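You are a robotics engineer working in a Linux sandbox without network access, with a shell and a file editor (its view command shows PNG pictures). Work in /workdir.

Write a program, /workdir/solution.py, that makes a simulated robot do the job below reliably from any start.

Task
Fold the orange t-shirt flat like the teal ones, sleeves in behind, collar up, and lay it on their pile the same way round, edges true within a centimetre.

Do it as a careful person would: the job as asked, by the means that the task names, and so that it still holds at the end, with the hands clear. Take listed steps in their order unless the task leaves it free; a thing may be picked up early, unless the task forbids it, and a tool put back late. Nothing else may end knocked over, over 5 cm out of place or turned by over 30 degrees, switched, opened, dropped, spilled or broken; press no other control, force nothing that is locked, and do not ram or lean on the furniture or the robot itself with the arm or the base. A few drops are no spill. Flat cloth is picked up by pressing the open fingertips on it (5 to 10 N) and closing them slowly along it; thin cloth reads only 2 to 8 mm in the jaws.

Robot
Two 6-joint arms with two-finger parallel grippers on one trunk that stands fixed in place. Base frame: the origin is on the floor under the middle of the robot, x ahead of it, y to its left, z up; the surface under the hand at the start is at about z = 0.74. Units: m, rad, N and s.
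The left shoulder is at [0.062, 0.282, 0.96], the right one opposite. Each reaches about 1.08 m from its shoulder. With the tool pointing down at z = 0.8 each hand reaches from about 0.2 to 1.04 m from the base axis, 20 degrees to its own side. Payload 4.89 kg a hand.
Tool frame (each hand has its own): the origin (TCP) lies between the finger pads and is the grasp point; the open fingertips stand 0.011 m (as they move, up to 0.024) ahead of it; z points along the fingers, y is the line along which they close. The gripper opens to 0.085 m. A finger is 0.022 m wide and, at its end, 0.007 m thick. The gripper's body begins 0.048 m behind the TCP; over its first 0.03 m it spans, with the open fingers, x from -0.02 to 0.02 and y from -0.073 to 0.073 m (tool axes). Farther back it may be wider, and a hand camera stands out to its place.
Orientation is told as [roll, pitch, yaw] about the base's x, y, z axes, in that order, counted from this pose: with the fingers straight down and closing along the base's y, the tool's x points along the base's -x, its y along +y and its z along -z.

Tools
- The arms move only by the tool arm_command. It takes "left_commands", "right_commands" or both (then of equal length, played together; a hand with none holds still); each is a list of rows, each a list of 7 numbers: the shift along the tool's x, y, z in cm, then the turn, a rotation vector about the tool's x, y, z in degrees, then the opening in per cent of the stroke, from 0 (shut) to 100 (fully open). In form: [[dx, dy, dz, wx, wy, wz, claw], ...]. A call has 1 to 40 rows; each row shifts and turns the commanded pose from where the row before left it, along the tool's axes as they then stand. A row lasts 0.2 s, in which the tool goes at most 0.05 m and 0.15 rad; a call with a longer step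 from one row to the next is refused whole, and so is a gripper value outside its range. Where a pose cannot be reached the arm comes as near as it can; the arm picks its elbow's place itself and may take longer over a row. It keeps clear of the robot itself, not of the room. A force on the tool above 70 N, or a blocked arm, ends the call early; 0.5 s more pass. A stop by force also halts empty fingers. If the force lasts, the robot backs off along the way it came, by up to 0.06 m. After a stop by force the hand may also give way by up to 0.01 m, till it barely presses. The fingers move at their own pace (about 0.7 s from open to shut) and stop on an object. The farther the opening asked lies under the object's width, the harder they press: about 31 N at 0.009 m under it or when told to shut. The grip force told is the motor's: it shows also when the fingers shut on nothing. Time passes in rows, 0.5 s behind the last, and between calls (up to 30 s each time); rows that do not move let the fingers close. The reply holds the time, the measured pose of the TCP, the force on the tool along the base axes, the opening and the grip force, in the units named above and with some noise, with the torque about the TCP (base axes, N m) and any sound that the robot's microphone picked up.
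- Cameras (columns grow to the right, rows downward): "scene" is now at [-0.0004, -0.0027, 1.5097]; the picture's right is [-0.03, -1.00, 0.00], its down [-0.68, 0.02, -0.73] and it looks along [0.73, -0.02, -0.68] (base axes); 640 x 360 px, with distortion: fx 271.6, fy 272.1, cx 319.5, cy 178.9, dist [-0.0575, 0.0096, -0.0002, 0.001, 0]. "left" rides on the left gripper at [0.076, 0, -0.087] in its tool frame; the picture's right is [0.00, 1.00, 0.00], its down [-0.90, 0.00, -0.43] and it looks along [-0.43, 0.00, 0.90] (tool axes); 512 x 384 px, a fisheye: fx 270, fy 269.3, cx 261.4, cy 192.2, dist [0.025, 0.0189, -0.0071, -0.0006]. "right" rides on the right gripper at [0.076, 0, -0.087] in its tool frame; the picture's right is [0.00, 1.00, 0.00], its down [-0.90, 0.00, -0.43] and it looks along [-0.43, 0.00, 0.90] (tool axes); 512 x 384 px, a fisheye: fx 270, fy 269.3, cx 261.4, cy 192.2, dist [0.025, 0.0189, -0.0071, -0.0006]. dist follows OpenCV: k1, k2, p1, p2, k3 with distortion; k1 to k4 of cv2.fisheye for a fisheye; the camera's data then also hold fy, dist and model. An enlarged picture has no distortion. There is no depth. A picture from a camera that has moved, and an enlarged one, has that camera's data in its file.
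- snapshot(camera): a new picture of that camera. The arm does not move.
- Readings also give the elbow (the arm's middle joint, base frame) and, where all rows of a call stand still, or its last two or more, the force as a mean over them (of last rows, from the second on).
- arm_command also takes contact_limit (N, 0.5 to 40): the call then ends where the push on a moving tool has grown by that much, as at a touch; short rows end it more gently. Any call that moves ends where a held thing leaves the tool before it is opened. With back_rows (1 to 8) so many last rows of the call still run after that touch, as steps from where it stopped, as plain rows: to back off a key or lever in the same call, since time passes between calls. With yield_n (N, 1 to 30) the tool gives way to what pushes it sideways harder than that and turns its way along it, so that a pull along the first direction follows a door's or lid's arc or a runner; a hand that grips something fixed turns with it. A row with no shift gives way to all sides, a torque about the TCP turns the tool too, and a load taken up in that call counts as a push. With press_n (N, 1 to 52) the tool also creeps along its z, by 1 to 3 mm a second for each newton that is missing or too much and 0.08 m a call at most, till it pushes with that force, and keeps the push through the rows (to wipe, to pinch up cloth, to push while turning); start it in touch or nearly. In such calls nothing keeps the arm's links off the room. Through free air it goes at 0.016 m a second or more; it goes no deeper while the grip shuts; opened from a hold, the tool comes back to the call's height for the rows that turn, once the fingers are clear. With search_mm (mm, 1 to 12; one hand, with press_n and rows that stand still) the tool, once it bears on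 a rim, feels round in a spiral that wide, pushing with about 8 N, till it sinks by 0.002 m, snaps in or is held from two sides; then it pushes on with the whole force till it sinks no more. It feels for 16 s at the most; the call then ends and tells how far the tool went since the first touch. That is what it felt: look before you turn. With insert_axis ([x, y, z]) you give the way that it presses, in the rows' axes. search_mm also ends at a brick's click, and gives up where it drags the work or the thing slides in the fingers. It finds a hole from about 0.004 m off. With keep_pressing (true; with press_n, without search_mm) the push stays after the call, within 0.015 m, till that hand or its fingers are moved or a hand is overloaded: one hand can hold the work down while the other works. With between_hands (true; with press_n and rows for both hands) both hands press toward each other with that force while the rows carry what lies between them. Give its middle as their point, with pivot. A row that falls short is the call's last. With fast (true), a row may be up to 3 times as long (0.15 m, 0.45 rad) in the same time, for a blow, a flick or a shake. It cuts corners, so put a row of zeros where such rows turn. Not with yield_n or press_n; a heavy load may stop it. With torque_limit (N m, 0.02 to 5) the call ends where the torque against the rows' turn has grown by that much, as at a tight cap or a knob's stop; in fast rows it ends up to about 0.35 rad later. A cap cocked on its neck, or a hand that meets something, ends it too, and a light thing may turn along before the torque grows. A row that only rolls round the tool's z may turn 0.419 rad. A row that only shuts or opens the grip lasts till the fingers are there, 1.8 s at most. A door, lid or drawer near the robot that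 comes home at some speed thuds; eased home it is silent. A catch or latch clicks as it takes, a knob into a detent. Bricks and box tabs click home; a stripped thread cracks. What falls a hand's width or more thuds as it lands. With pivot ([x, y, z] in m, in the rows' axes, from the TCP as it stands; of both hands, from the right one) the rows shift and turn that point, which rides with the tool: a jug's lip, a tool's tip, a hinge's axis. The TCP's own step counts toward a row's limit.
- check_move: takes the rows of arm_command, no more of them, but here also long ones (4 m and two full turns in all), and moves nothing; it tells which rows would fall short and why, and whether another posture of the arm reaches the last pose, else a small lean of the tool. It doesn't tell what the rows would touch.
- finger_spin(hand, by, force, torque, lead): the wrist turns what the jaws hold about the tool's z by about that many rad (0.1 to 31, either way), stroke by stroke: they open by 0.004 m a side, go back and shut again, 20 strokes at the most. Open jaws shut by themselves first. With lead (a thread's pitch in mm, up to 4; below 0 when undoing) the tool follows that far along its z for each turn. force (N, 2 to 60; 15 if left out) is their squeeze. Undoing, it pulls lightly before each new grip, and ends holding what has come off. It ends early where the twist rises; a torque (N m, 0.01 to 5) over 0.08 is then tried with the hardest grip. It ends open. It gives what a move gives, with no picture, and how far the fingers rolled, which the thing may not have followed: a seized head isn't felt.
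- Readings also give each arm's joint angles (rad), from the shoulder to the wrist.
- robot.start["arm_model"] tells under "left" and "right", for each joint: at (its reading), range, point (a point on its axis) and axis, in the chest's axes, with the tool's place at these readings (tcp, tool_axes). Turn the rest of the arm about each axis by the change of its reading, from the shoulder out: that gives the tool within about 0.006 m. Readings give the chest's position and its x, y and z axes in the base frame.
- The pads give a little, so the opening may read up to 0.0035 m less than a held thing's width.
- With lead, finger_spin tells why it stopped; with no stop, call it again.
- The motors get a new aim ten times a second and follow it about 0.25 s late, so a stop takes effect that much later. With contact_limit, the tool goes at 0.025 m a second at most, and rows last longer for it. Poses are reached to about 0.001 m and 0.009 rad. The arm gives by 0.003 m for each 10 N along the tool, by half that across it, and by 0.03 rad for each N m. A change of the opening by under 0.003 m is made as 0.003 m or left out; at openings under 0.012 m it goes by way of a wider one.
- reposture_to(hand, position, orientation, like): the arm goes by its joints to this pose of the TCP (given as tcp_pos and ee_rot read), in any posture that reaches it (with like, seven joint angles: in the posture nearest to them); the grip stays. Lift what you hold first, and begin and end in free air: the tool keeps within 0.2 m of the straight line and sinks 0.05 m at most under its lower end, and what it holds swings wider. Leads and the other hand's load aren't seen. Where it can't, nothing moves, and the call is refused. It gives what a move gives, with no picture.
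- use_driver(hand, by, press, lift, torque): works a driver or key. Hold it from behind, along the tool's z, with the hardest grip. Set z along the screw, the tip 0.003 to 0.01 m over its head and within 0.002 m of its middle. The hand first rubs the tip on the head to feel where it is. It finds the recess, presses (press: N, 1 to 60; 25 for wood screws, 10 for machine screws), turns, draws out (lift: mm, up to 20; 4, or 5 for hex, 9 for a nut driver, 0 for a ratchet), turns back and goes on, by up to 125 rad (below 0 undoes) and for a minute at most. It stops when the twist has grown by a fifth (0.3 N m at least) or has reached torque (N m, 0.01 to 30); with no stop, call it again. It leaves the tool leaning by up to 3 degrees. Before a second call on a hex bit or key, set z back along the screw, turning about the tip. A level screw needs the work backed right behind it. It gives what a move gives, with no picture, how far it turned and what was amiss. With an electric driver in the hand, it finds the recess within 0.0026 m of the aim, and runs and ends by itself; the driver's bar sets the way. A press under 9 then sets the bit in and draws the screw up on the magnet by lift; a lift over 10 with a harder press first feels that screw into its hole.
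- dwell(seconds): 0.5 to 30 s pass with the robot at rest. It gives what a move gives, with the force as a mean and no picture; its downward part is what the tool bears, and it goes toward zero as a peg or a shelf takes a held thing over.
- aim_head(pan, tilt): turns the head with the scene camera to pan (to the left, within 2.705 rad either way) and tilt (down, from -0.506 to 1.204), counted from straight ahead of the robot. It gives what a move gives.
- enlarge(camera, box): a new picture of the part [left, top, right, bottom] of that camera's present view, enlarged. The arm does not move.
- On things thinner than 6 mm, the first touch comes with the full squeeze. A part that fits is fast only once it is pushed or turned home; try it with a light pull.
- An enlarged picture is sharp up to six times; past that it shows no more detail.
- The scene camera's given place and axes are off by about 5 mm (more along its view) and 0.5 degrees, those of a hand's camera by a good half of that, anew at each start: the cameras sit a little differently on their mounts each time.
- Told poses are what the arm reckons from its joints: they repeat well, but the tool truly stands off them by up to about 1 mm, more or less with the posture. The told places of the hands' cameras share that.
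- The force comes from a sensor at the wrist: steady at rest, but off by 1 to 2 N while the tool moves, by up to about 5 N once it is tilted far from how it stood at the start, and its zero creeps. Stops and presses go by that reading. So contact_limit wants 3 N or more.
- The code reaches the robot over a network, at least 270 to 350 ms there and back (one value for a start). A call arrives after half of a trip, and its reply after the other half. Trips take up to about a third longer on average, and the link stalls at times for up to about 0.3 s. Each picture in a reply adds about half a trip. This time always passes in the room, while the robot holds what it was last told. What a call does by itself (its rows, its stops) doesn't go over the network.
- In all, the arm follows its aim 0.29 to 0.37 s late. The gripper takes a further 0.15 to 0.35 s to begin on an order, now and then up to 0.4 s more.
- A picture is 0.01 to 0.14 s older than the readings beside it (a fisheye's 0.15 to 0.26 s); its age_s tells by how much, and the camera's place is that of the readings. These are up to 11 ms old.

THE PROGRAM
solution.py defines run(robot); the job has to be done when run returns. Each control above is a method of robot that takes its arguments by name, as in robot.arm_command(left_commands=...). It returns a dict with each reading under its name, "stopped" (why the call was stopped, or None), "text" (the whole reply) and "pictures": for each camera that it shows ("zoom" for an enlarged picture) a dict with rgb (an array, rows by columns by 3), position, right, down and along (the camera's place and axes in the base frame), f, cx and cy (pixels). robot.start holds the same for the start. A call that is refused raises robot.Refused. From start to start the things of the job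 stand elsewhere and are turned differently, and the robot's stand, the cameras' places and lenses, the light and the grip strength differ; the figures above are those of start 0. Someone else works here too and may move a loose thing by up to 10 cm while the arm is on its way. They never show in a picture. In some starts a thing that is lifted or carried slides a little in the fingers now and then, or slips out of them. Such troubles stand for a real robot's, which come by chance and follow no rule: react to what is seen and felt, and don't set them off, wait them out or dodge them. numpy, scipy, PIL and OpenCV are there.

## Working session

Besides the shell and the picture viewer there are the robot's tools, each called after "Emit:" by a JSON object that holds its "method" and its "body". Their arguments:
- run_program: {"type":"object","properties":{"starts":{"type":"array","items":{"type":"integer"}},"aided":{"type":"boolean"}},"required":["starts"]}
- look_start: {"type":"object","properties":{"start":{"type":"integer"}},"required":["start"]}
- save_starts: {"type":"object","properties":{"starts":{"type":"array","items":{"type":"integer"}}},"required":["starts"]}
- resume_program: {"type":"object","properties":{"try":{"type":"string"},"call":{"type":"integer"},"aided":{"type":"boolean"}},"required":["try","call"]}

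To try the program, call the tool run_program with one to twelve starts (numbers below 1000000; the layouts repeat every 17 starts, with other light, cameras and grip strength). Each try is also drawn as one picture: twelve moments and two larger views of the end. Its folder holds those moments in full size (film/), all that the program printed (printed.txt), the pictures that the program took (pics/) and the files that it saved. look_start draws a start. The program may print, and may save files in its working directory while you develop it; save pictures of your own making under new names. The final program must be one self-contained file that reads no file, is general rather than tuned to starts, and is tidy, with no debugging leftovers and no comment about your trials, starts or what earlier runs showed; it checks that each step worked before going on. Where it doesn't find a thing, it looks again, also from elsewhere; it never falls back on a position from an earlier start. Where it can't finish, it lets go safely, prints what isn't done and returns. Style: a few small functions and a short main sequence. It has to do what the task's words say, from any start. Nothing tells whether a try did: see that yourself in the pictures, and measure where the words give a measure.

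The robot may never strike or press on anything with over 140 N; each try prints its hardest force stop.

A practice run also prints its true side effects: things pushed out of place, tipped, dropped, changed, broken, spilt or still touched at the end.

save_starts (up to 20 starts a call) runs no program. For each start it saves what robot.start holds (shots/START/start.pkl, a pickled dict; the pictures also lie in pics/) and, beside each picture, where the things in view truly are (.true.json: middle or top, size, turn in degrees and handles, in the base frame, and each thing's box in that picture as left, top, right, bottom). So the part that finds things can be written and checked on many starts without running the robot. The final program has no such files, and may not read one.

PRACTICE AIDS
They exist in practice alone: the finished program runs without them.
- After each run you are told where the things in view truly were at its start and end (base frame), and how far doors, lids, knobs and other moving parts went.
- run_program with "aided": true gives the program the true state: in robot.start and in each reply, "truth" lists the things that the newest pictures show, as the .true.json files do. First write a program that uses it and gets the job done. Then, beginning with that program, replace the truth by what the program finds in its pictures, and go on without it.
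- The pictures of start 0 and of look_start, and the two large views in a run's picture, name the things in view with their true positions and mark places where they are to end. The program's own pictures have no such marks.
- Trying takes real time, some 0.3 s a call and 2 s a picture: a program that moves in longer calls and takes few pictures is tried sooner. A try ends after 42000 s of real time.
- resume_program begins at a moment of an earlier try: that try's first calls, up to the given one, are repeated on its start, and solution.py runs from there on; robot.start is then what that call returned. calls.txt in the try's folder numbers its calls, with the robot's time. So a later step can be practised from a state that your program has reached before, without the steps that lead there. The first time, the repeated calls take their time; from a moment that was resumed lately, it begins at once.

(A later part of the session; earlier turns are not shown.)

```bash
cd /workdir && ls dev runs | head -100 && cat dev/main.py
```

```text
dev:
cam.py
dry.py
e1.py
e10.py
e11.py
e12.py
e13.py
e14.py
e15.py
e2.py
e3.py
e4.py
e5.py
e6.py
e7.py
e8.py
e9.py
grid.py
lib0.py
m.png
m0.png
m1.png
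main.py
mont.py
pk.py
strip.py
top.py
v1.py
var.py
wrap.py

runs:
002_start0
003_start0
003_start1
003_start10
003_start3
004_start0
004_start1
004_start10
004_start11
004_start12
004_start15
004_start2
004_start3
004_start5
004_start6
004_start7
004_start8
005_start12
006_start12
007_start12
008_start12
009_start12
010_start12
011_start12
012_start12
013_start12
014_start12
015_start12
016_start12
017_start12
018_start12
019_start0
019_start1
019_start10
019_start11
019_start12
019_start16
019_start2
019_start7
"""Fold the orange t-shirt like the teal ones and lay it on their pile.

The heap is opened corner by corner and laid flat, face up. Both sides are folded
behind, and the strip is folded in half as it is laid on the pile. That takes both
hands, so the pile is slid to where both reach it, and slid back afterwards.
"""
from collections import namedtuple

import cv2
import numpy as np
from scipy import ndimage
from scipy.spatial.transform import Rotation

Place = namedtuple("Place", "centre heading")
Outline = namedtuple("Outline", "centre heading length width")

HANDS = ("left", "right")
SIDE = {"left": 1, "right": -1}
QUARTER = np.pi / 2
TABLE = 0.742       # height of the table top
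PILE = 0.04         # thickness of the pile
TIP = 0.023         # the shut fingertips stand this far ahead of the TCP
MIDDLE = 0.15       # y of the part of the table on which the shirt is worked
DOCK = Place(np.array([0.68, -0.25]), 0.0)   # here both hands reach over the pile
ATTEMPTS = 4
HALF_GAP = 0.09
HALF_CLAW = 70

CELL = 0.002        # the pictures are resampled on this grid, seen from above
GRID = np.stack(np.meshgrid(np.arange(1.25, 0.35, -CELL), np.arange(0.9, -0.9, -CELL), indexing="ij"), -1)


class Trouble(Exception):
    """A step did not work."""


def require(condition, complaint):
    if not condition:
        raise Trouble(complaint)


# ---------------------------------------------------------------- geometry

def unit(vector):
    return np.asarray(vector, float) / np.linalg.norm(vector)


def angle_of(vector):
    return np.arctan2(vector[1], vector[0])


def axes(heading):
    """The directions ahead and to the left, as rows."""
    return np.array([[np.cos(heading), np.sin(heading)], [-np.sin(heading), np.cos(heading)]])


def nearest(angle, to, period=np.pi):
    return (angle - to + period / 2) % period - period / 2 + to


def over(spot, height):
    return np.array([spot[0], spot[1], TABLE + height])


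def down(yaw):
    """The tool's axes with the fingers straight down."""
    return Rotation.from_euler("z", yaw).as_matrix() @ np.diag([-1.0, 1.0, -1.0])


def tilted(frame, toward):
    """The frame with its fingers swung toward a level vector, by that vector's length."""
    return Rotation.from_rotvec([toward[1], -toward[0], 0]).as_matrix() @ frame


def arm_base(hand):
    return np.array([0.06, 0.42 * SIDE[hand], 0.96])


def within_reach(hand, tip, frame):
    """Whether upper arm and forearm span the way to the wrist without being stretched."""
    wrist = tip - (0.242 + TIP) * frame[:, 2] - arm_base(hand)
    ahead, across = axes(angle_of(wrist) + SIDE[hand] * np.arcsin(0.134 / np.hypot(*wrist[:2])))
    wrist = wrist - 0.1 * unit(np.cross(frame[:, 2], [*across, 0]))
    return np.hypot(wrist[:2] @ ahead, wrist[2]) < 0.795


def pose(hand, point, frame, offset=(0, 0, 0)):
    """Fingertips and frame at a point (plus an offset in tool axes), leaning outward as far as reach demands."""
    outward = unit((point - arm_base(hand))[:2])
    for lean in np.arange(0, 1.3, 0.02):
        leaning = tilted(frame, lean * outward)
        tip = point + leaning @ offset
        if within_reach(hand, tip, leaning):
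            return {hand: (tip, leaning)}
    raise Trouble(f"the {hand} hand cannot reach {np.round(point, 2)}")


def span(place, gap, ahead, height, lean=0.0, splay=0.0, yaws=(-QUARTER, QUARTER)):
    """Both hands abreast, gap apart, their fingers leaning ahead and (by splay) toward each other."""
    forward, left = axes(place.heading)
    poses = {}
    for hand, yaw in zip(HANDS, yaws):
        frame = tilted(tilted(down(place.heading + yaw), -SIDE[hand] * splay * left), lean * forward)
        poses |= pose(hand, over(place.centre + ahead * forward + SIDE[hand] * gap / 2 * left, height), frame)
    return poses


def view(hand, spot, distance, yaw=0.0):
    """The pose in which the hand's camera has the spot in the middle of its free view."""
    offset = -distance * unit([-0.16, 0, 0.987]) - [0.076, 0, -0.087 - TIP]
    return pose(hand, over(spot, 0.02), tilted(down(yaw), -0.12 * axes(yaw)[0]), offset)


def aside(*hands):
    """Poses clear of the table and of the head camera's view."""
    return {hand: (over((0.45, 0.58 * SIDE[hand]), 0.24), down(0)) for hand in hands}


# ---------------------------------------------------------------- motion

class Arms:
    """The two arms, moved through poses: dicts of hand -> (fingertips, frame)."""

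    def __init__(self, robot):
        self.robot = robot
        self.state = robot.start
        self.claw = dict.fromkeys(HANDS, 100)

    def frame(self, hand):
        return Rotation.from_euler("xyz", self.state[hand + "_ee_rot"]).as_matrix() @ down(0)

    def tip(self, hand):
        return self.state[hand + "_tcp_pos"] + TIP * self.frame(hand)[:, 2]

    def yaw(self, hand):
        return angle_of(self.frame(hand)[:, 1]) - QUARTER

    def gap(self):
        return np.linalg.norm(self.tip("left") - self.tip("right"))

    def holding(self):
        return [hand for hand in HANDS if self.claw[hand] == 0]

    def shifted(self, hands, shift):
        return {hand: (self.tip(hand) + shift, self.frame(hand)) for hand in hands}

    def rows(self, poses, speed):
        rows = {hand: [] for hand in poses[0]}
        now = self.shifted(rows, 0)
        for goal in poses:
            shifts = {h: goal[h][0] - now[h][0] - TIP * (goal[h][1] - now[h][1])[:, 2] for h in rows}
            turns = {h: Rotation.from_matrix(now[h][1].T @ goal[h][1]).as_rotvec() for h in rows}
            count = 1 + int(max(max(np.linalg.norm(shifts[h]) / (0.2 * speed), np.linalg.norm(turns[h]) / 0.14)
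                                for h in rows))
            for hand in rows:
                for i in range(count):
                    frame = now[hand][1] @ Rotation.from_rotvec(turns[hand] * i / count).as_matrix()
                    step = np.r_[100 * shifts[hand] @ frame, np.degrees(turns[hand])] / count
                    rows[hand].append([*step.tolist(), self.claw[hand]])
            now = goal
        return rows

    def send(self, rows, **options):
        for i in range(0, max(map(len, rows.values())), 40):
            commands = {hand + "_commands": rows[hand][i:i + 40] for hand in rows}
            self.state = self.robot.arm_command(**commands, **options)
            if self.state["stopped"]:
                require("contact_limit" in options, self.state["stopped"])
                break
        for hand in self.holding():
            require(self.state[hand + "_gripper_width"] > 0.001, f"the {hand} hand holds no cloth")

    def move(self, *poses, speed=0.25, claw=None, **options):
        if claw is not None:
            self.claw |= dict.fromkeys(poses[0], claw)
        self.send(self.rows(poses, speed), **options)

    def touch_down(self, hands, depth):
        self.move(self.shifted(hands, [0, 0, -depth]), speed=0.03, contact_limit=4)

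    def pinch(self, poses, claw=45, press=8, clearance=0.011):
        """Press the half open fingers on the cloth and close them along it."""
        self.move(*[{hand: (tip + [0, 0, height], frame) for hand, (tip, frame) in poses.items()}
                    for height in (0.09, clearance)], claw=claw)
        self.touch_down(poses, clearance + 0.02)
        self.claw |= dict.fromkeys(poses, 0)
        closing = [[0] * 6 + [claw * share] for share in (1, 1, 2 / 3, 1 / 3, 0)]
        self.send(dict.fromkeys(poses, closing), press_n=press)

    def open(self, hands, claw):
        self.move(self.shifted(hands, 0), claw=claw)

    def let_go(self, hands):
        self.open(hands, 60)
        self.move(self.shifted(hands, [0, 0, 0.08]))

    def pull_taut(self, by, force=3):
        apart = by * unit(self.tip("left") - self.tip("right"))
        self.move(self.shifted(["left"], apart) | self.shifted(["right"], -apart), speed=0.05, contact_limit=force)
        return self.gap()

    def photo(self, camera):
        return self.robot.snapshot(camera=camera)["pictures"][camera]

    def close_up(self, box):
        return self.robot.enlarge(camera="scene", box=box)["pictures"]["zoom"]


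# ---------------------------------------------------------------- vision

def project(picture, points):
    rays = points - picture["position"]
    depth = np.maximum(rays @ picture["along"], 1e-3)
    x, y = rays @ picture["right"] / depth, rays @ picture["down"] / depth
    k, radius = picture.get("dist"), np.hypot(x, y) + 1e-9
    if k is None:
        scale = 1
    elif picture["model"] == "fisheye":
        angle = np.arctan(radius)
        scale = angle * np.polyval([*k[::-1], 1], angle ** 2) / radius
    else:
        scale = np.polyval([k[4], k[1], k[0], 1], radius ** 2)
    return picture["f"] * scale * x + picture["cx"], picture.get("fy", picture["f"]) * scale * y + picture["cy"]


def from_above(picture, height=0.005):
    columns, rows = project(picture, np.dstack([GRID, np.full(GRID.shape[:2], TABLE + height)]))
    return cv2.remap(np.ascontiguousarray(picture["rgb"]), columns.astype(np.float32), rows.astype(np.float32),
                     cv2.INTER_LINEAR)


def channels(image):
    """Red, green and blue as shares of the table top's, which is the brightest large thing in view."""
    image = cv2.GaussianBlur(image, (0, 0), 0.8).astype(float) + 4
    lit = image[image[..., 1] > 20]
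    table = np.median(lit[lit[:, 1] >= np.percentile(lit[:, 1], 70)], axis=0)
    return np.moveaxis(image / table, 2, 0)


def largest(mask):
    labels, count = ndimage.label(mask)
    return labels == 1 + np.argmax(np.bincount(labels.ravel())[1:]) if count else mask


def orange(image):
    """The shirt with its print, and the white print alone."""
    red, green, blue = channels(image)
    cloth = (red > 1.32 * green) & (red > 1.8 * blue) & (red > 0.2)
    shirt = ndimage.binary_fill_holes(largest(ndimage.binary_closing(cloth, np.ones((5, 5)))))
    return shirt, shirt & (blue > 0.75 * red) & (red > 0.4)


def teal(image):
    red, green, blue = channels(image)
    cloth = (green > 1.27 * red) & (blue > 1.27 * red) & (blue < 1.27 * green) & (green < 0.75)
    return ndimage.binary_fill_holes(largest(ndimage.binary_opening(cloth, np.ones((5, 5)))))


def area(points):
    return len(points) * CELL ** 2


def search(arms, find, name):
    """The points of a thing in the head camera's view; the head turns if it is not there."""
    for pan in (0.1, -0.3, 0.5):
        if abs(arms.state["head pan, tilt"][0] - pan) > 0.02:
            arms.state = arms.robot.aim_head(pan=pan, tilt=0.85)
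        points = GRID[find(from_above(arms.close_up([130, 60, 540, 310])))]
        if 0.012 < area(points) < 0.25:
            return points
    raise Trouble(f"the {name} is not to be seen")


def find_shirt(arms):
    return search(arms, lambda image: orange(image)[0], "orange shirt")


def local(points, place):
    """Coordinates along a place's heading and to the left of it."""
    return ((points - place.centre) @ axes(place.heading).T).T


def edges(points, place, stations):
    """The right and the left edge at some stations along a place's heading."""
    along, across = local(points, place)
    cuts = [across[np.abs(along - station) < 0.004] for station in stations]
    require(all(map(len, cuts)), "the cloth has an unexpected outline")
    return np.array([(cut.min(), cut.max()) for cut in cuts]).T


def outline(points, heading):
    """The box of an oblong piece of cloth that lies roughly along the heading."""
    require(area(points) > 0.015, "the cloth is not in view")
    place = Place(points.mean(0), heading)
    for _ in range(3):
        start, end = np.percentile(local(points, place)[0], [0.05, 99.95])
        stations = np.linspace(start + 0.03, end - 0.04, 15)
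        right, left = edges(points, place, stations)
        line = np.polyfit(stations, (left + right) / 2, 1)
        middle = np.array([(start + end) / 2, np.polyval(line, (start + end) / 2)])
        place = Place(place.centre + middle @ axes(place.heading), place.heading + np.arctan(line[0]))
    return Outline(*place, end - start, left - right)


def pile_outline(picture):
    """The top shirt of the pile, heading toward its collar: the end at which it tapers."""
    points = GRID[teal(from_above(picture, PILE - 0.008))]
    require(area(points) > 0.025, "the pile is not in view")
    corners = cv2.boxPoints(cv2.minAreaRect(points.astype(np.float32)))
    pile = outline(points, angle_of(max(np.diff(corners[:3], axis=0), key=np.linalg.norm)))
    along = local(points, pile)[0]
    end = pile.length / 2 - 0.015
    turn = np.pi * (np.sum(along > end) > np.sum(along < -end))
    return outline(points, nearest(pile.heading + turn, 0, 2 * np.pi))


# ---------------------------------------------------------------- opening the heap

def pinch_end(arms, hand, direction, clearance=0.011):
    """Take the end of the shirt that lies farthest in a direction."""
    points = find_shirt(arms)
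    end = points[np.argmax(points @ direction)]
    spot = points[np.linalg.norm(points - end, axis=1) < 0.04].mean(0)
    yaw = nearest(angle_of(spot - end), -0.3 * SIDE[hand])
    arms.pinch(pose(hand, over(spot, 0), down(yaw)), press=7, clearance=clearance)


def trail(arms, start, hang, end, height):
    """Hang the shirt from the left hand and lay it out to the left: its lowest corner is left as the tail."""
    way = [arms.tip("left") + [0, 0, 0.1], over((0.6, start), hang), over((0.6, start + 0.03), hang - 0.08),
           over((0.6, end), height)]
    arms.move(*[pose("left", point, down(arms.yaw("left"))) for point in way])


def hold_opposite_corners(arms):
    """End with a hem corner in one hand, the opposite sleeve in the other, and the shirt laid out beyond them."""
    pinch_end(arms, "left", (-0.2, 1), clearance=0.075)
    trail(arms, MIDDLE - 0.15, 0.505, MIDDLE + 0.3, 0.055)
    arms.let_go(["left"])
    pinch_end(arms, "left", (0, -1))
    trail(arms, MIDDLE - 0.23, 0.635, MIDDLE + 0.35, 0.135)
    pinch_end(arms, "right", (0, -1))
    place, yaws = Place(np.array([0, MIDDLE]), 0), [arms.yaw(hand) for hand in HANDS]
    arms.move(span(place, arms.gap() - 0.04, 0.62, 0.435, yaws=yaws))
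    gap = arms.pull_taut(0.06, 4) - 0.01
    require(gap > 0.39, "the hands do not hold opposite corners")
    arms.move(span(place, gap, 0.88, 0.385, yaws=yaws), span(place, gap, 0.56, 0.035, yaws=yaws))


def free_sleeve(points):
    """The side (1 left, -1 right) to which the sleeve beyond the hands points, and its end."""
    side = max((1, -1), key=lambda s: np.max((points - (0, MIDDLE)) @ (1, 0.8 * s)))
    return side, points[np.argmax(points @ (1, 0.8 * side))]


def take_shoulder(arms):
    """Trade the held sleeve for the shoulder above the held hem corner. Returns the hem's side."""
    side, sleeve = free_sleeve(find_shirt(arms))
    hand = HANDS[side > 0]
    arms.let_go([hand])
    arms.move(view(hand, sleeve - (0.05, 0.1 * side), 0.36), claw=100)
    points = GRID[orange(from_above(arms.photo(hand)))[0]]
    require(area(points) > 0.04, "the shirt does not lie open")
    sleeve = points[np.argmax(points @ (1, 0.8 * side))]
    ring = points[np.abs(np.linalg.norm(points - sleeve, axis=1) - 0.115) < 0.003]
    ring = ring[side * (ring - sleeve)[:, 1] < 0]
    require(len(ring), "the shoulder is not to be seen")
    shoulder = ring[np.argmax(ring[:, 0])]
    yaw = nearest(angle_of(shoulder - sleeve) + QUARTER, 0)
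    arms.pinch(pose(hand, over(shoulder - 0.014 * axes(yaw)[0], 0), down(yaw)), press=7)
    return side


def lay_flat(arms, side):
    """Hang the shirt by one side and lay it down so that the print comes on top."""
    place, yaws = Place(np.array([0.73, MIDDLE]), 0), [-side * QUARTER] * 2
    arms.move(arms.shifted(HANDS, [0, 0, 0.08]), span(place, 0.33, -0.11, 0.458, yaws=yaws))
    gap = arms.pull_taut(0.06) - 0.01
    print_in_view = orange(arms.close_up([120, 0, 440, 260])["rgb"])[1].sum() > 150
    way = ((-0.2, 0.428), (-0.18, 0.378), (-0.01, 0.198), (0.15, 0.058), (0.19, 0.013))
    arms.move(*[span(place, gap, ahead if print_in_view else -ahead, height, yaws=yaws) for ahead, height in way],
              speed=0.2)
    arms.let_go(HANDS)


# ---------------------------------------------------------------- folding

def near_fold_line(arms, side):
    """The two ends of the line along which the near side of the flat shirt is to be folded."""
    arms.move(view("left", (0.74, MIDDLE), 0.5) | aside("right"), claw=100)
    shirt, paw = (GRID[mask] for mask in orange(from_above(arms.photo("left"))))
    require(area(paw) > 0.003, "the shirt does not lie face up")
    place, stations = Place(paw.mean(0), -side * QUARTER), np.linspace(-0.23, -0.08, 12)
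    for _ in range(2):
        near = edges(shirt, place, stations)[int(side < 0)]
        place = Place(place.centre, place.heading + np.arctan(np.polyfit(stations, near, 1)[0]))
    half_widths = np.abs(edges(shirt, place, stations)).mean(1)
    along, across = local(shirt, place)
    line = along[np.abs(across + side * 0.085) < 0.005]
    print("flat", place, half_widths, line.min(), line.max(), area(paw))
    require(np.all(np.abs(half_widths - 0.155) < 0.03) and abs(np.ptp(line) - 0.41) < 0.035,
            "the shirt does not lie flat")
    ends = np.array([(line.min() + 0.012, -side * 0.085), (line.max() - 0.014, -side * 0.085)])
    return place.centre + ends[::side] @ axes(place.heading)


def fold_sides(arms, side):
    """Lift the shirt by one fold line, so that this side falls behind, and lay it down over its other side."""
    left, right = near_fold_line(arms, side)
    place, gap = Place((left + right) / 2, angle_of(left - right) - QUARTER), np.linalg.norm(left - right)
    arms.pinch(span(place, gap, 0, 0), press=9)
    arms.move(span(place, gap, 0, 0.06), span(place, gap, 0.02, 0.25), span(place, gap, 0.02, 0.39))
    gap = arms.pull_taut(0.03) - 0.008
    place = Place(np.array([0.76, MIDDLE + 0.11 * side]), side * np.pi / 4)
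    arms.move(span(place, gap, -0.19, 0.36))
    way = ((-0.17, 0.333, 0), (0, 0.163, 0), (-0.07, 0.127, 0.15), (-0.13, 0.06, 0.35), (-0.168, 0.014, 0.5))
    arms.move(*[span(place, gap, *stage) for stage in way], speed=0.15)
    arms.open(HANDS, 20)
    arms.move(span(place, gap, -0.203, 0.035, 0.5), span(place, gap, -0.22, 0.12, 0.5), speed=0.2)
    return Place(place.centre - 0.09 * axes(place.heading)[0], -place.heading)


def look_at_strip(arms, place):
    arms.move(view("left", place.centre, 0.38, place.heading - QUARTER) | aside("right"), claw=100)
    shirt, paw = (GRID[mask] for mask in orange(from_above(arms.photo("left"), 0.012)))
    strip = outline(shirt, place.heading)
    print("strip", strip, area(paw), local(paw, strip).mean(1))
    require(abs(strip.length - 0.425) < 0.04 and np.all(np.abs(strip.width - 0.172) < 0.04)
            and area(paw) > 0.003 and abs(local(paw, strip)[1].mean()) < 0.025, "the sides are not folded neatly")
    return strip


def fold_onto_pile(arms, strip, pile):
    """Lift the strip across its middle and lay it, collar half on top, from the pile's far edge to its near edge."""
    fold = Place(strip.centre + (strip.length / 2 - 0.228) * axes(strip.heading)[0], strip.heading)

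    def hands(place, ahead, height, lean=0.0, gap=HALF_GAP + 0.006):
        return span(place, gap, ahead, height, lean, splay=0.28)

    arms.move(hands(fold, 0, 0.14, gap=0.2), claw=HALF_CLAW)
    arms.pinch(hands(fold, 0, 0, gap=HALF_GAP), claw=HALF_CLAW, press=9)
    arms.move(*[hands(fold, *stage) for stage in ((0.01, 0.02), (0.11, 0.11), (0.16, 0.19), (0.16, 0.29))], speed=0.2)
    start, end = fold.centre + 0.16 * axes(fold.heading)[0], pile.centre + 0.125 * axes(pile.heading)[0]
    arms.move(*[hands(Place(start + share * (end - start), fold.heading + share * (pile.heading - fold.heading)), 0, 0.29)
                for share in (1 / 3, 2 / 3, 1)], speed=0.15)
    arms.photo("right"); arms.close_up([300, 40, 500, 240])
    way = ((0.12, 0.225, 0), (0.01, 0.112, 0.35), (-0.095, 0.018, 0.65))
    arms.move(*[hands(pile, ahead, PILE + height, lean) for ahead, height, lean in way], speed=0.15)
    arms.open(HANDS, 22)
    arms.move(hands(pile, -0.135, PILE + 0.04, 0.65), hands(pile, -0.16, PILE + 0.12, 0.65, gap=0.2), speed=0.2)


def check_on_pile(arms, pile):
    arms.move(view("right", pile.centre, 0.36) | aside("left"), claw=100)
    shirt, paw = (GRID[mask] for mask in orange(from_above(arms.photo("right"), PILE + 0.018)))
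    along, across = local(shirt, pile)
    print("packet", outline(shirt, pile.heading), along.min(), along.max(), across.min(), across.max(), area(paw))


# ---------------------------------------------------------------- the pile

def look_at_pile(arms, spot):
    arms.move(view("right", spot, 0.34), claw=100)
    pile = pile_outline(arms.photo("right"))
    print("pile", pile)
    return pile


def slide_pile(arms, start, goal, height):
    """Press the open fingers on top of the pile and slide it over the table as a whole."""
    def hand(share, lift=0.0):
        centre = start.centre + share * (goal.centre - start.centre)
        heading = start.heading + share * (goal.heading - start.heading)
        return pose("right", over(centre - 0.03 * axes(heading)[0], lift), down(heading))

    arms.move(hand(0, height + 0.08), hand(0, height), claw=100)
    arms.touch_down(["right"], height)
    require(arms.state["stopped"] and arms.tip("right")[2] > TABLE + 0.01, "the pile is not under the hand")
    arms.move(*[arms.shifted(["right"], 0)] * 3, press_n=10)
    level = arms.tip("right")[2] - TABLE
    arms.move(*[hand(share, level) for share in (0.25, 0.5, 0.75, 1)], speed=0.08, press_n=10)
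    arms.move(arms.shifted(["right"], [0, 0, 0.1]))


def run(robot):
    arms = Arms(robot)
    arms.move(aside(*HANDS))
    pile = search(arms, teal, "pile")
    home = None
    if pile[:, 1].max() > MIDDLE - 0.27:
        home = look_at_pile(arms, pile.mean(0))
        slide_pile(arms, home, DOCK, PILE)
        arms.move(aside("right"))
    hold_opposite_corners(arms)
    side = take_shoulder(arms)
    lay_flat(arms, side)
    place = fold_sides(arms, side)
    strip = look_at_strip(arms, place)
    if home is None:
        home = look_at_pile(arms, search(arms, teal, "pile").mean(0))
        slide_pile(arms, home, DOCK, PILE)
    pile = look_at_pile(arms, DOCK.centre)
    fold_onto_pile(arms, strip, pile)
    check_on_pile(arms, pile)
    slide_pile(arms, pile, home, PILE + 0.04)
    check_on_pile(arms, home)
    arms.move(aside(*HANDS))
    arms.close_up([330, 90, 530, 230])
```

```bash
cd /workdir && cat dev/wrap.py dev/var.py dev/dry.py dev/top.py dev/pk.py dev/mont.py
```

```text
# ======== development wrapper
import os, time, pickle, builtins, traceback
LOG = open('log.txt', 'a'); PK = open('log.pk', 'wb')
START = int(os.getcwd().split('start')[-1].split('_')[0]) if 'start' in os.getcwd() else -1
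RUN = int(os.path.basename(os.getcwd())[:3]) if 'runs' in os.getcwd() else -1
np.set_printoptions(precision=3, suppress=True, linewidth=200)
def print(*a): builtins.print(*[round(float(x), 4) if isinstance(x, float) else x for x in a], file=LOG, flush=True)
class Spy:
    def __init__(s, robot):
        s.r = robot; s.n = 0; s.t0 = time.time(); s.Refused = getattr(robot, 'Refused', Exception)
        s.start = robot.start if 'left_tcp_pos' in robot.start else s.dwell(seconds=0.5)
    def __getattr__(s, name):
        def call(**kw):
            r = getattr(s.r, name)(**kw); s.n += 1
            who = [f.name for f in traceback.extract_stack()[:-1] if f.name not in ('send', 'move', 'photo', 'close_up', '<lambda>', '<module>')][-2:]
            what = f"{name[:4]} {'/'.join(who)}"
            print(f"[{s.n}] {what} w{time.time()-s.t0:.0f} t={r.get('t')}", *[f"{h[0]}:{r[h+'_tcp_pos']}{r[h+'_ee_rot']} F{r[h+'_ft_force']} {r[h+'_gripper_width']*1000:.1f}" for h in HANDS if h + '_commands' in kw], str(r.get('stopped') or '')[:110], *[k for k in r if 'reach' in k])
            pickle.dump((what, r), PK); PK.flush()
            return r
        return call
_run = run
def run(robot):
    builtins.print(os.getcwd())
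    variant()
    try: _run(Spy(robot))
    except Exception as e:
        print(traceback.format_exc()); builtins.print('EXC', repr(e))
        for cam in ('scene',): pickle.dump(('exc', robot.snapshot(camera=cam)), PK); PK.flush()
def variant():
    global HALF_GAP, HALF_CLAW
    i = [17, 18, 19, 21, 22, 24, 26, 27, 29, 30, 31, 33].index(START) if START > 0 else 0
    HALF_GAP = (0.07, 0.095, 0.12)[i % 3]; HALF_CLAW = (60, 85)[i // 3 % 2]
    print("variant", HALF_GAP, HALF_CLAW)
# kinematic dry run: fake robot, canned top views
import sys, os, pickle, traceback, numpy as np, cv2
os.chdir('/tmp'); sys.path.insert(0,'/workdir'); sys.path.insert(0,'/workdir/dev')
open('log.txt','w').close()
from scipy.spatial.transform import Rotation as Rot
import solution as S
from top import load,pic
fa=S.from_above; L=load('004_start12')
def moved(im,c0,t0,c1,t1):
    q=(S.GRID-c1)@S.axes(t1).T@S.axes(t0)+c0
    return cv2.remap(im,((S.GRID[0,0,1]-q[...,1])/S.CELL).astype(np.float32),((S.GRID[0,0,0]-q[...,0])/S.CELL).astype(np.float32),1,borderMode=cv2.BORDER_REPLICATE)
heaps=[fa(pic('004_start12',i)) for i in (3,10,19)]
diag=moved(fa(pic('004_start12',27)),(0,0),0,(0.06,0),0)
flat=fa(pic('011_start12',17)); strip=fa(pic('013_start12',5),0.012); pile=fa(pic('019_start12',5),0.032); packet=fa(pic('015_start12',13),0.015)
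W={'pile':(np.array(eval(os.environ.get('PILE','0.969,-0.428'))),np.radians(float(os.environ.get('TH',-13)))),'n':0}
def from_above(p,h=0):
    st=[f.name for f in traceback.extract_stack()]
    if 'pinch_end' in st: W['n']+=1; return heaps[(W['n']-1)%3]
    if 'take_shoulder' in st: return diag
    if 'near_fold_line' in st: return flat
    if 'look_at_strip' in st: return strip
    if 'check_on_pile' in st: return moved(packet,(0.77,0.07),np.radians(55),*W['pile'])
    return moved(pile,(0.969,-0.428),np.radians(-13),*W['pile'])
S.from_above=from_above
sp=S.slide_pile
def slide(a,s,g,*r,**k): sp(a,s,g,*r,**k); W['pile']=(g.centre,g.heading)
S.slide_pile=slide
class Fake:
    def __init__(s): s.st=dict(L[0][1]); s.start=s.st
    def arm_command(s,**kw):
        st=dict(s.st); st['stopped']=None; who=[f.name for f in traceback.extract_stack()]
        for h in S.HANDS:
            if h+'_commands' not in kw: continue
            p=np.array(st[h+'_tcp_pos']); R=Rot.from_euler('xyz',st[h+'_ee_rot']).as_matrix()@S.down(0); rows=kw[h+'_commands']; assert 0<len(rows)<=40
            for row in rows:
                assert np.linalg.norm(row[:3])<=5.001 and np.linalg.norm(row[3:6])<8.6 and 0<=row[6]<=100
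                p=p+R@row[:3]/100; R=R@Rot.from_rotvec(np.radians(row[3:6])).as_matrix()
            if 'touch_down' in who: p[2]=0.792 if 'slide_pile' in who else 0.766; st['stopped']='touch'
            if 'pull_taut' in who: p=(p+np.array(st[h+'_tcp_pos']))/2; st['stopped']='touch'
            st[h+'_tcp_pos']=p.round(4).tolist(); st[h+'_ee_rot']=Rot.from_matrix(R@S.down(0)).as_euler('xyz').round(3).tolist(); st[h+'_gripper_width']=max(0.0036,rows[-1][6]*0.00085)
        st['t']=round(st['t']+0.2*len(rows)+0.85,1); s.st=st; return st
    def snapshot(s,camera): return {'pictures':{camera:pic('019_start12',5)}}
    def enlarge(s,camera,box): return {'pictures':{'zoom':pic('011_start12',11)}}
    def dwell(s,**k): return s.st
    def aim_head(s,pan,tilt): s.st=dict(s.st); s.st['head pan, tilt']=[pan,tilt]; return s.st
S.run(Fake())
import os,sys,pickle,cv2,numpy as np
sys.path.insert(0,'/workdir/dev')
from mont import mont
def project(pic, P):
    d = np.asarray(P, float) - np.asarray(pic["position"])
    z = np.maximum(d @ np.asarray(pic["along"]), 1e-3)
    x, y = d @ np.asarray(pic["right"]) / z, d @ np.asarray(pic["down"]) / z
    k = pic.get("dist"); r2 = x * x + y * y
    if k is not None and pic["model"] == "fisheye":
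        r = np.sqrt(r2) + 1e-9; t = np.arctan(r)
        s = t * (1 + k[0] * t**2 + k[1] * t**4 + k[2] * t**6 + k[3] * t**8) / r
        x, y = x * s, y * s
    elif k is not None:
        s = 1 + k[0] * r2 + k[1] * r2**2 + k[4] * r2**3
        x, y = x * s + 2 * k[2] * x * y + k[3] * (r2 + 2 * x * x), y * s + k[2] * (r2 + 2 * y * y) + 2 * k[3] * x * y
    return np.stack([pic["f"] * x + pic["cx"], pic.get("fy", pic["f"]) * y + pic["cy"]], -1)
def top(pic,c,th,z,hl=.16,hw=.16,res=.0007,box=None,grid=0.05):
    f=np.array([np.cos(th),np.sin(th),0]); l=np.array([-f[1],f[0],0])
    u,v=np.meshgrid(np.arange(hl,-hl,-res),np.arange(hw,-hw,-res),indexing='ij')
    uv=project(pic,np.array([c[0],c[1],z])+u[...,None]*f+v[...,None]*l).astype(np.float32)
    im=cv2.remap(pic['rgb'][:,:,::-1].copy(),uv[...,0],uv[...,1],cv2.INTER_CUBIC)
    px=lambda a,b:(int((hw-b)/res),int((hl-a)/res))
    if grid:
        for a in np.arange(-.5,.5,grid):
            for b in np.arange(-.5,.5,grid): cv2.circle(im,px(a,b),2 if abs(a)+abs(b)>1e-6 else 4,(255,0,0),-1)
    if box: cv2.rectangle(im,px(box[0]/2,box[1]/2),px(-box[0]/2,-box[1]/2),(0,0,255),1)
    return im
def load(run): return pickle.load(open(f'/workdir/runs/{run}/log.pkl','rb'))
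def pic(run,i): return list(load(run)[i-1][1]['pictures'].values())[0]
# pk.py COLS WIDTH run:idx,idx,... : montage of pictures from log.pkl
import sys,pickle,cv2
sys.path.insert(0,'/workdir/dev')
from mont import mont
ims=[];labs=[]
for a in sys.argv[3:]:
    run,_,sel=a.partition(':')
    L=pickle.load(open(f'/workdir/runs/{run}/log.pkl','rb'))
    for i,(w,r) in enumerate(L,1):
        if sel and str(i) not in sel.split(','): continue
        for k,p in r.get('pictures',{}).items():
            ims.append(p['rgb'][:,:,::-1].copy()); labs.append(f'{run.replace("_start","/")} {i} {k}')
mont(ims,int(sys.argv[1]),int(sys.argv[2]),labels=labs)
print(labs)
import sys, cv2, numpy as np, glob
def mont(files, cols, w=480, out='/workdir/dev/m.png', labels=None):
    ims=[]
    for i,f in enumerate(files):
        im=cv2.imread(f) if isinstance(f,str) else f
        s=w/im.shape[1]; im=cv2.resize(im,None,fx=s,fy=s,interpolation=cv2.INTER_AREA)[:, :w]
        lab = labels[i] if labels else (f.replace('runs/','').replace('pics/','').replace('start','').replace('.png','') if isinstance(f,str) else '')
        cv2.putText(im,lab,(3,14),0,0.45,(0,0,0),3); cv2.putText(im,lab,(3,14),0,0.45,(255,255,255),1)
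        ims.append(im)
    rows=[]
    for r in range(0,len(ims),cols):
        g=ims[r:r+cols]; H=max(i.shape[0] for i in g)
        row=np.zeros((H,w*cols,3),np.uint8)
        for k,i in enumerate(g): row[:i.shape[0],k*w:k*w+i.shape[1]]=i
        rows.append(row)
    cv2.imwrite(out,np.vstack(rows))
if __name__=='__main__':
    mont(sys.argv[3:],int(sys.argv[1]),int(sys.argv[2]))
```

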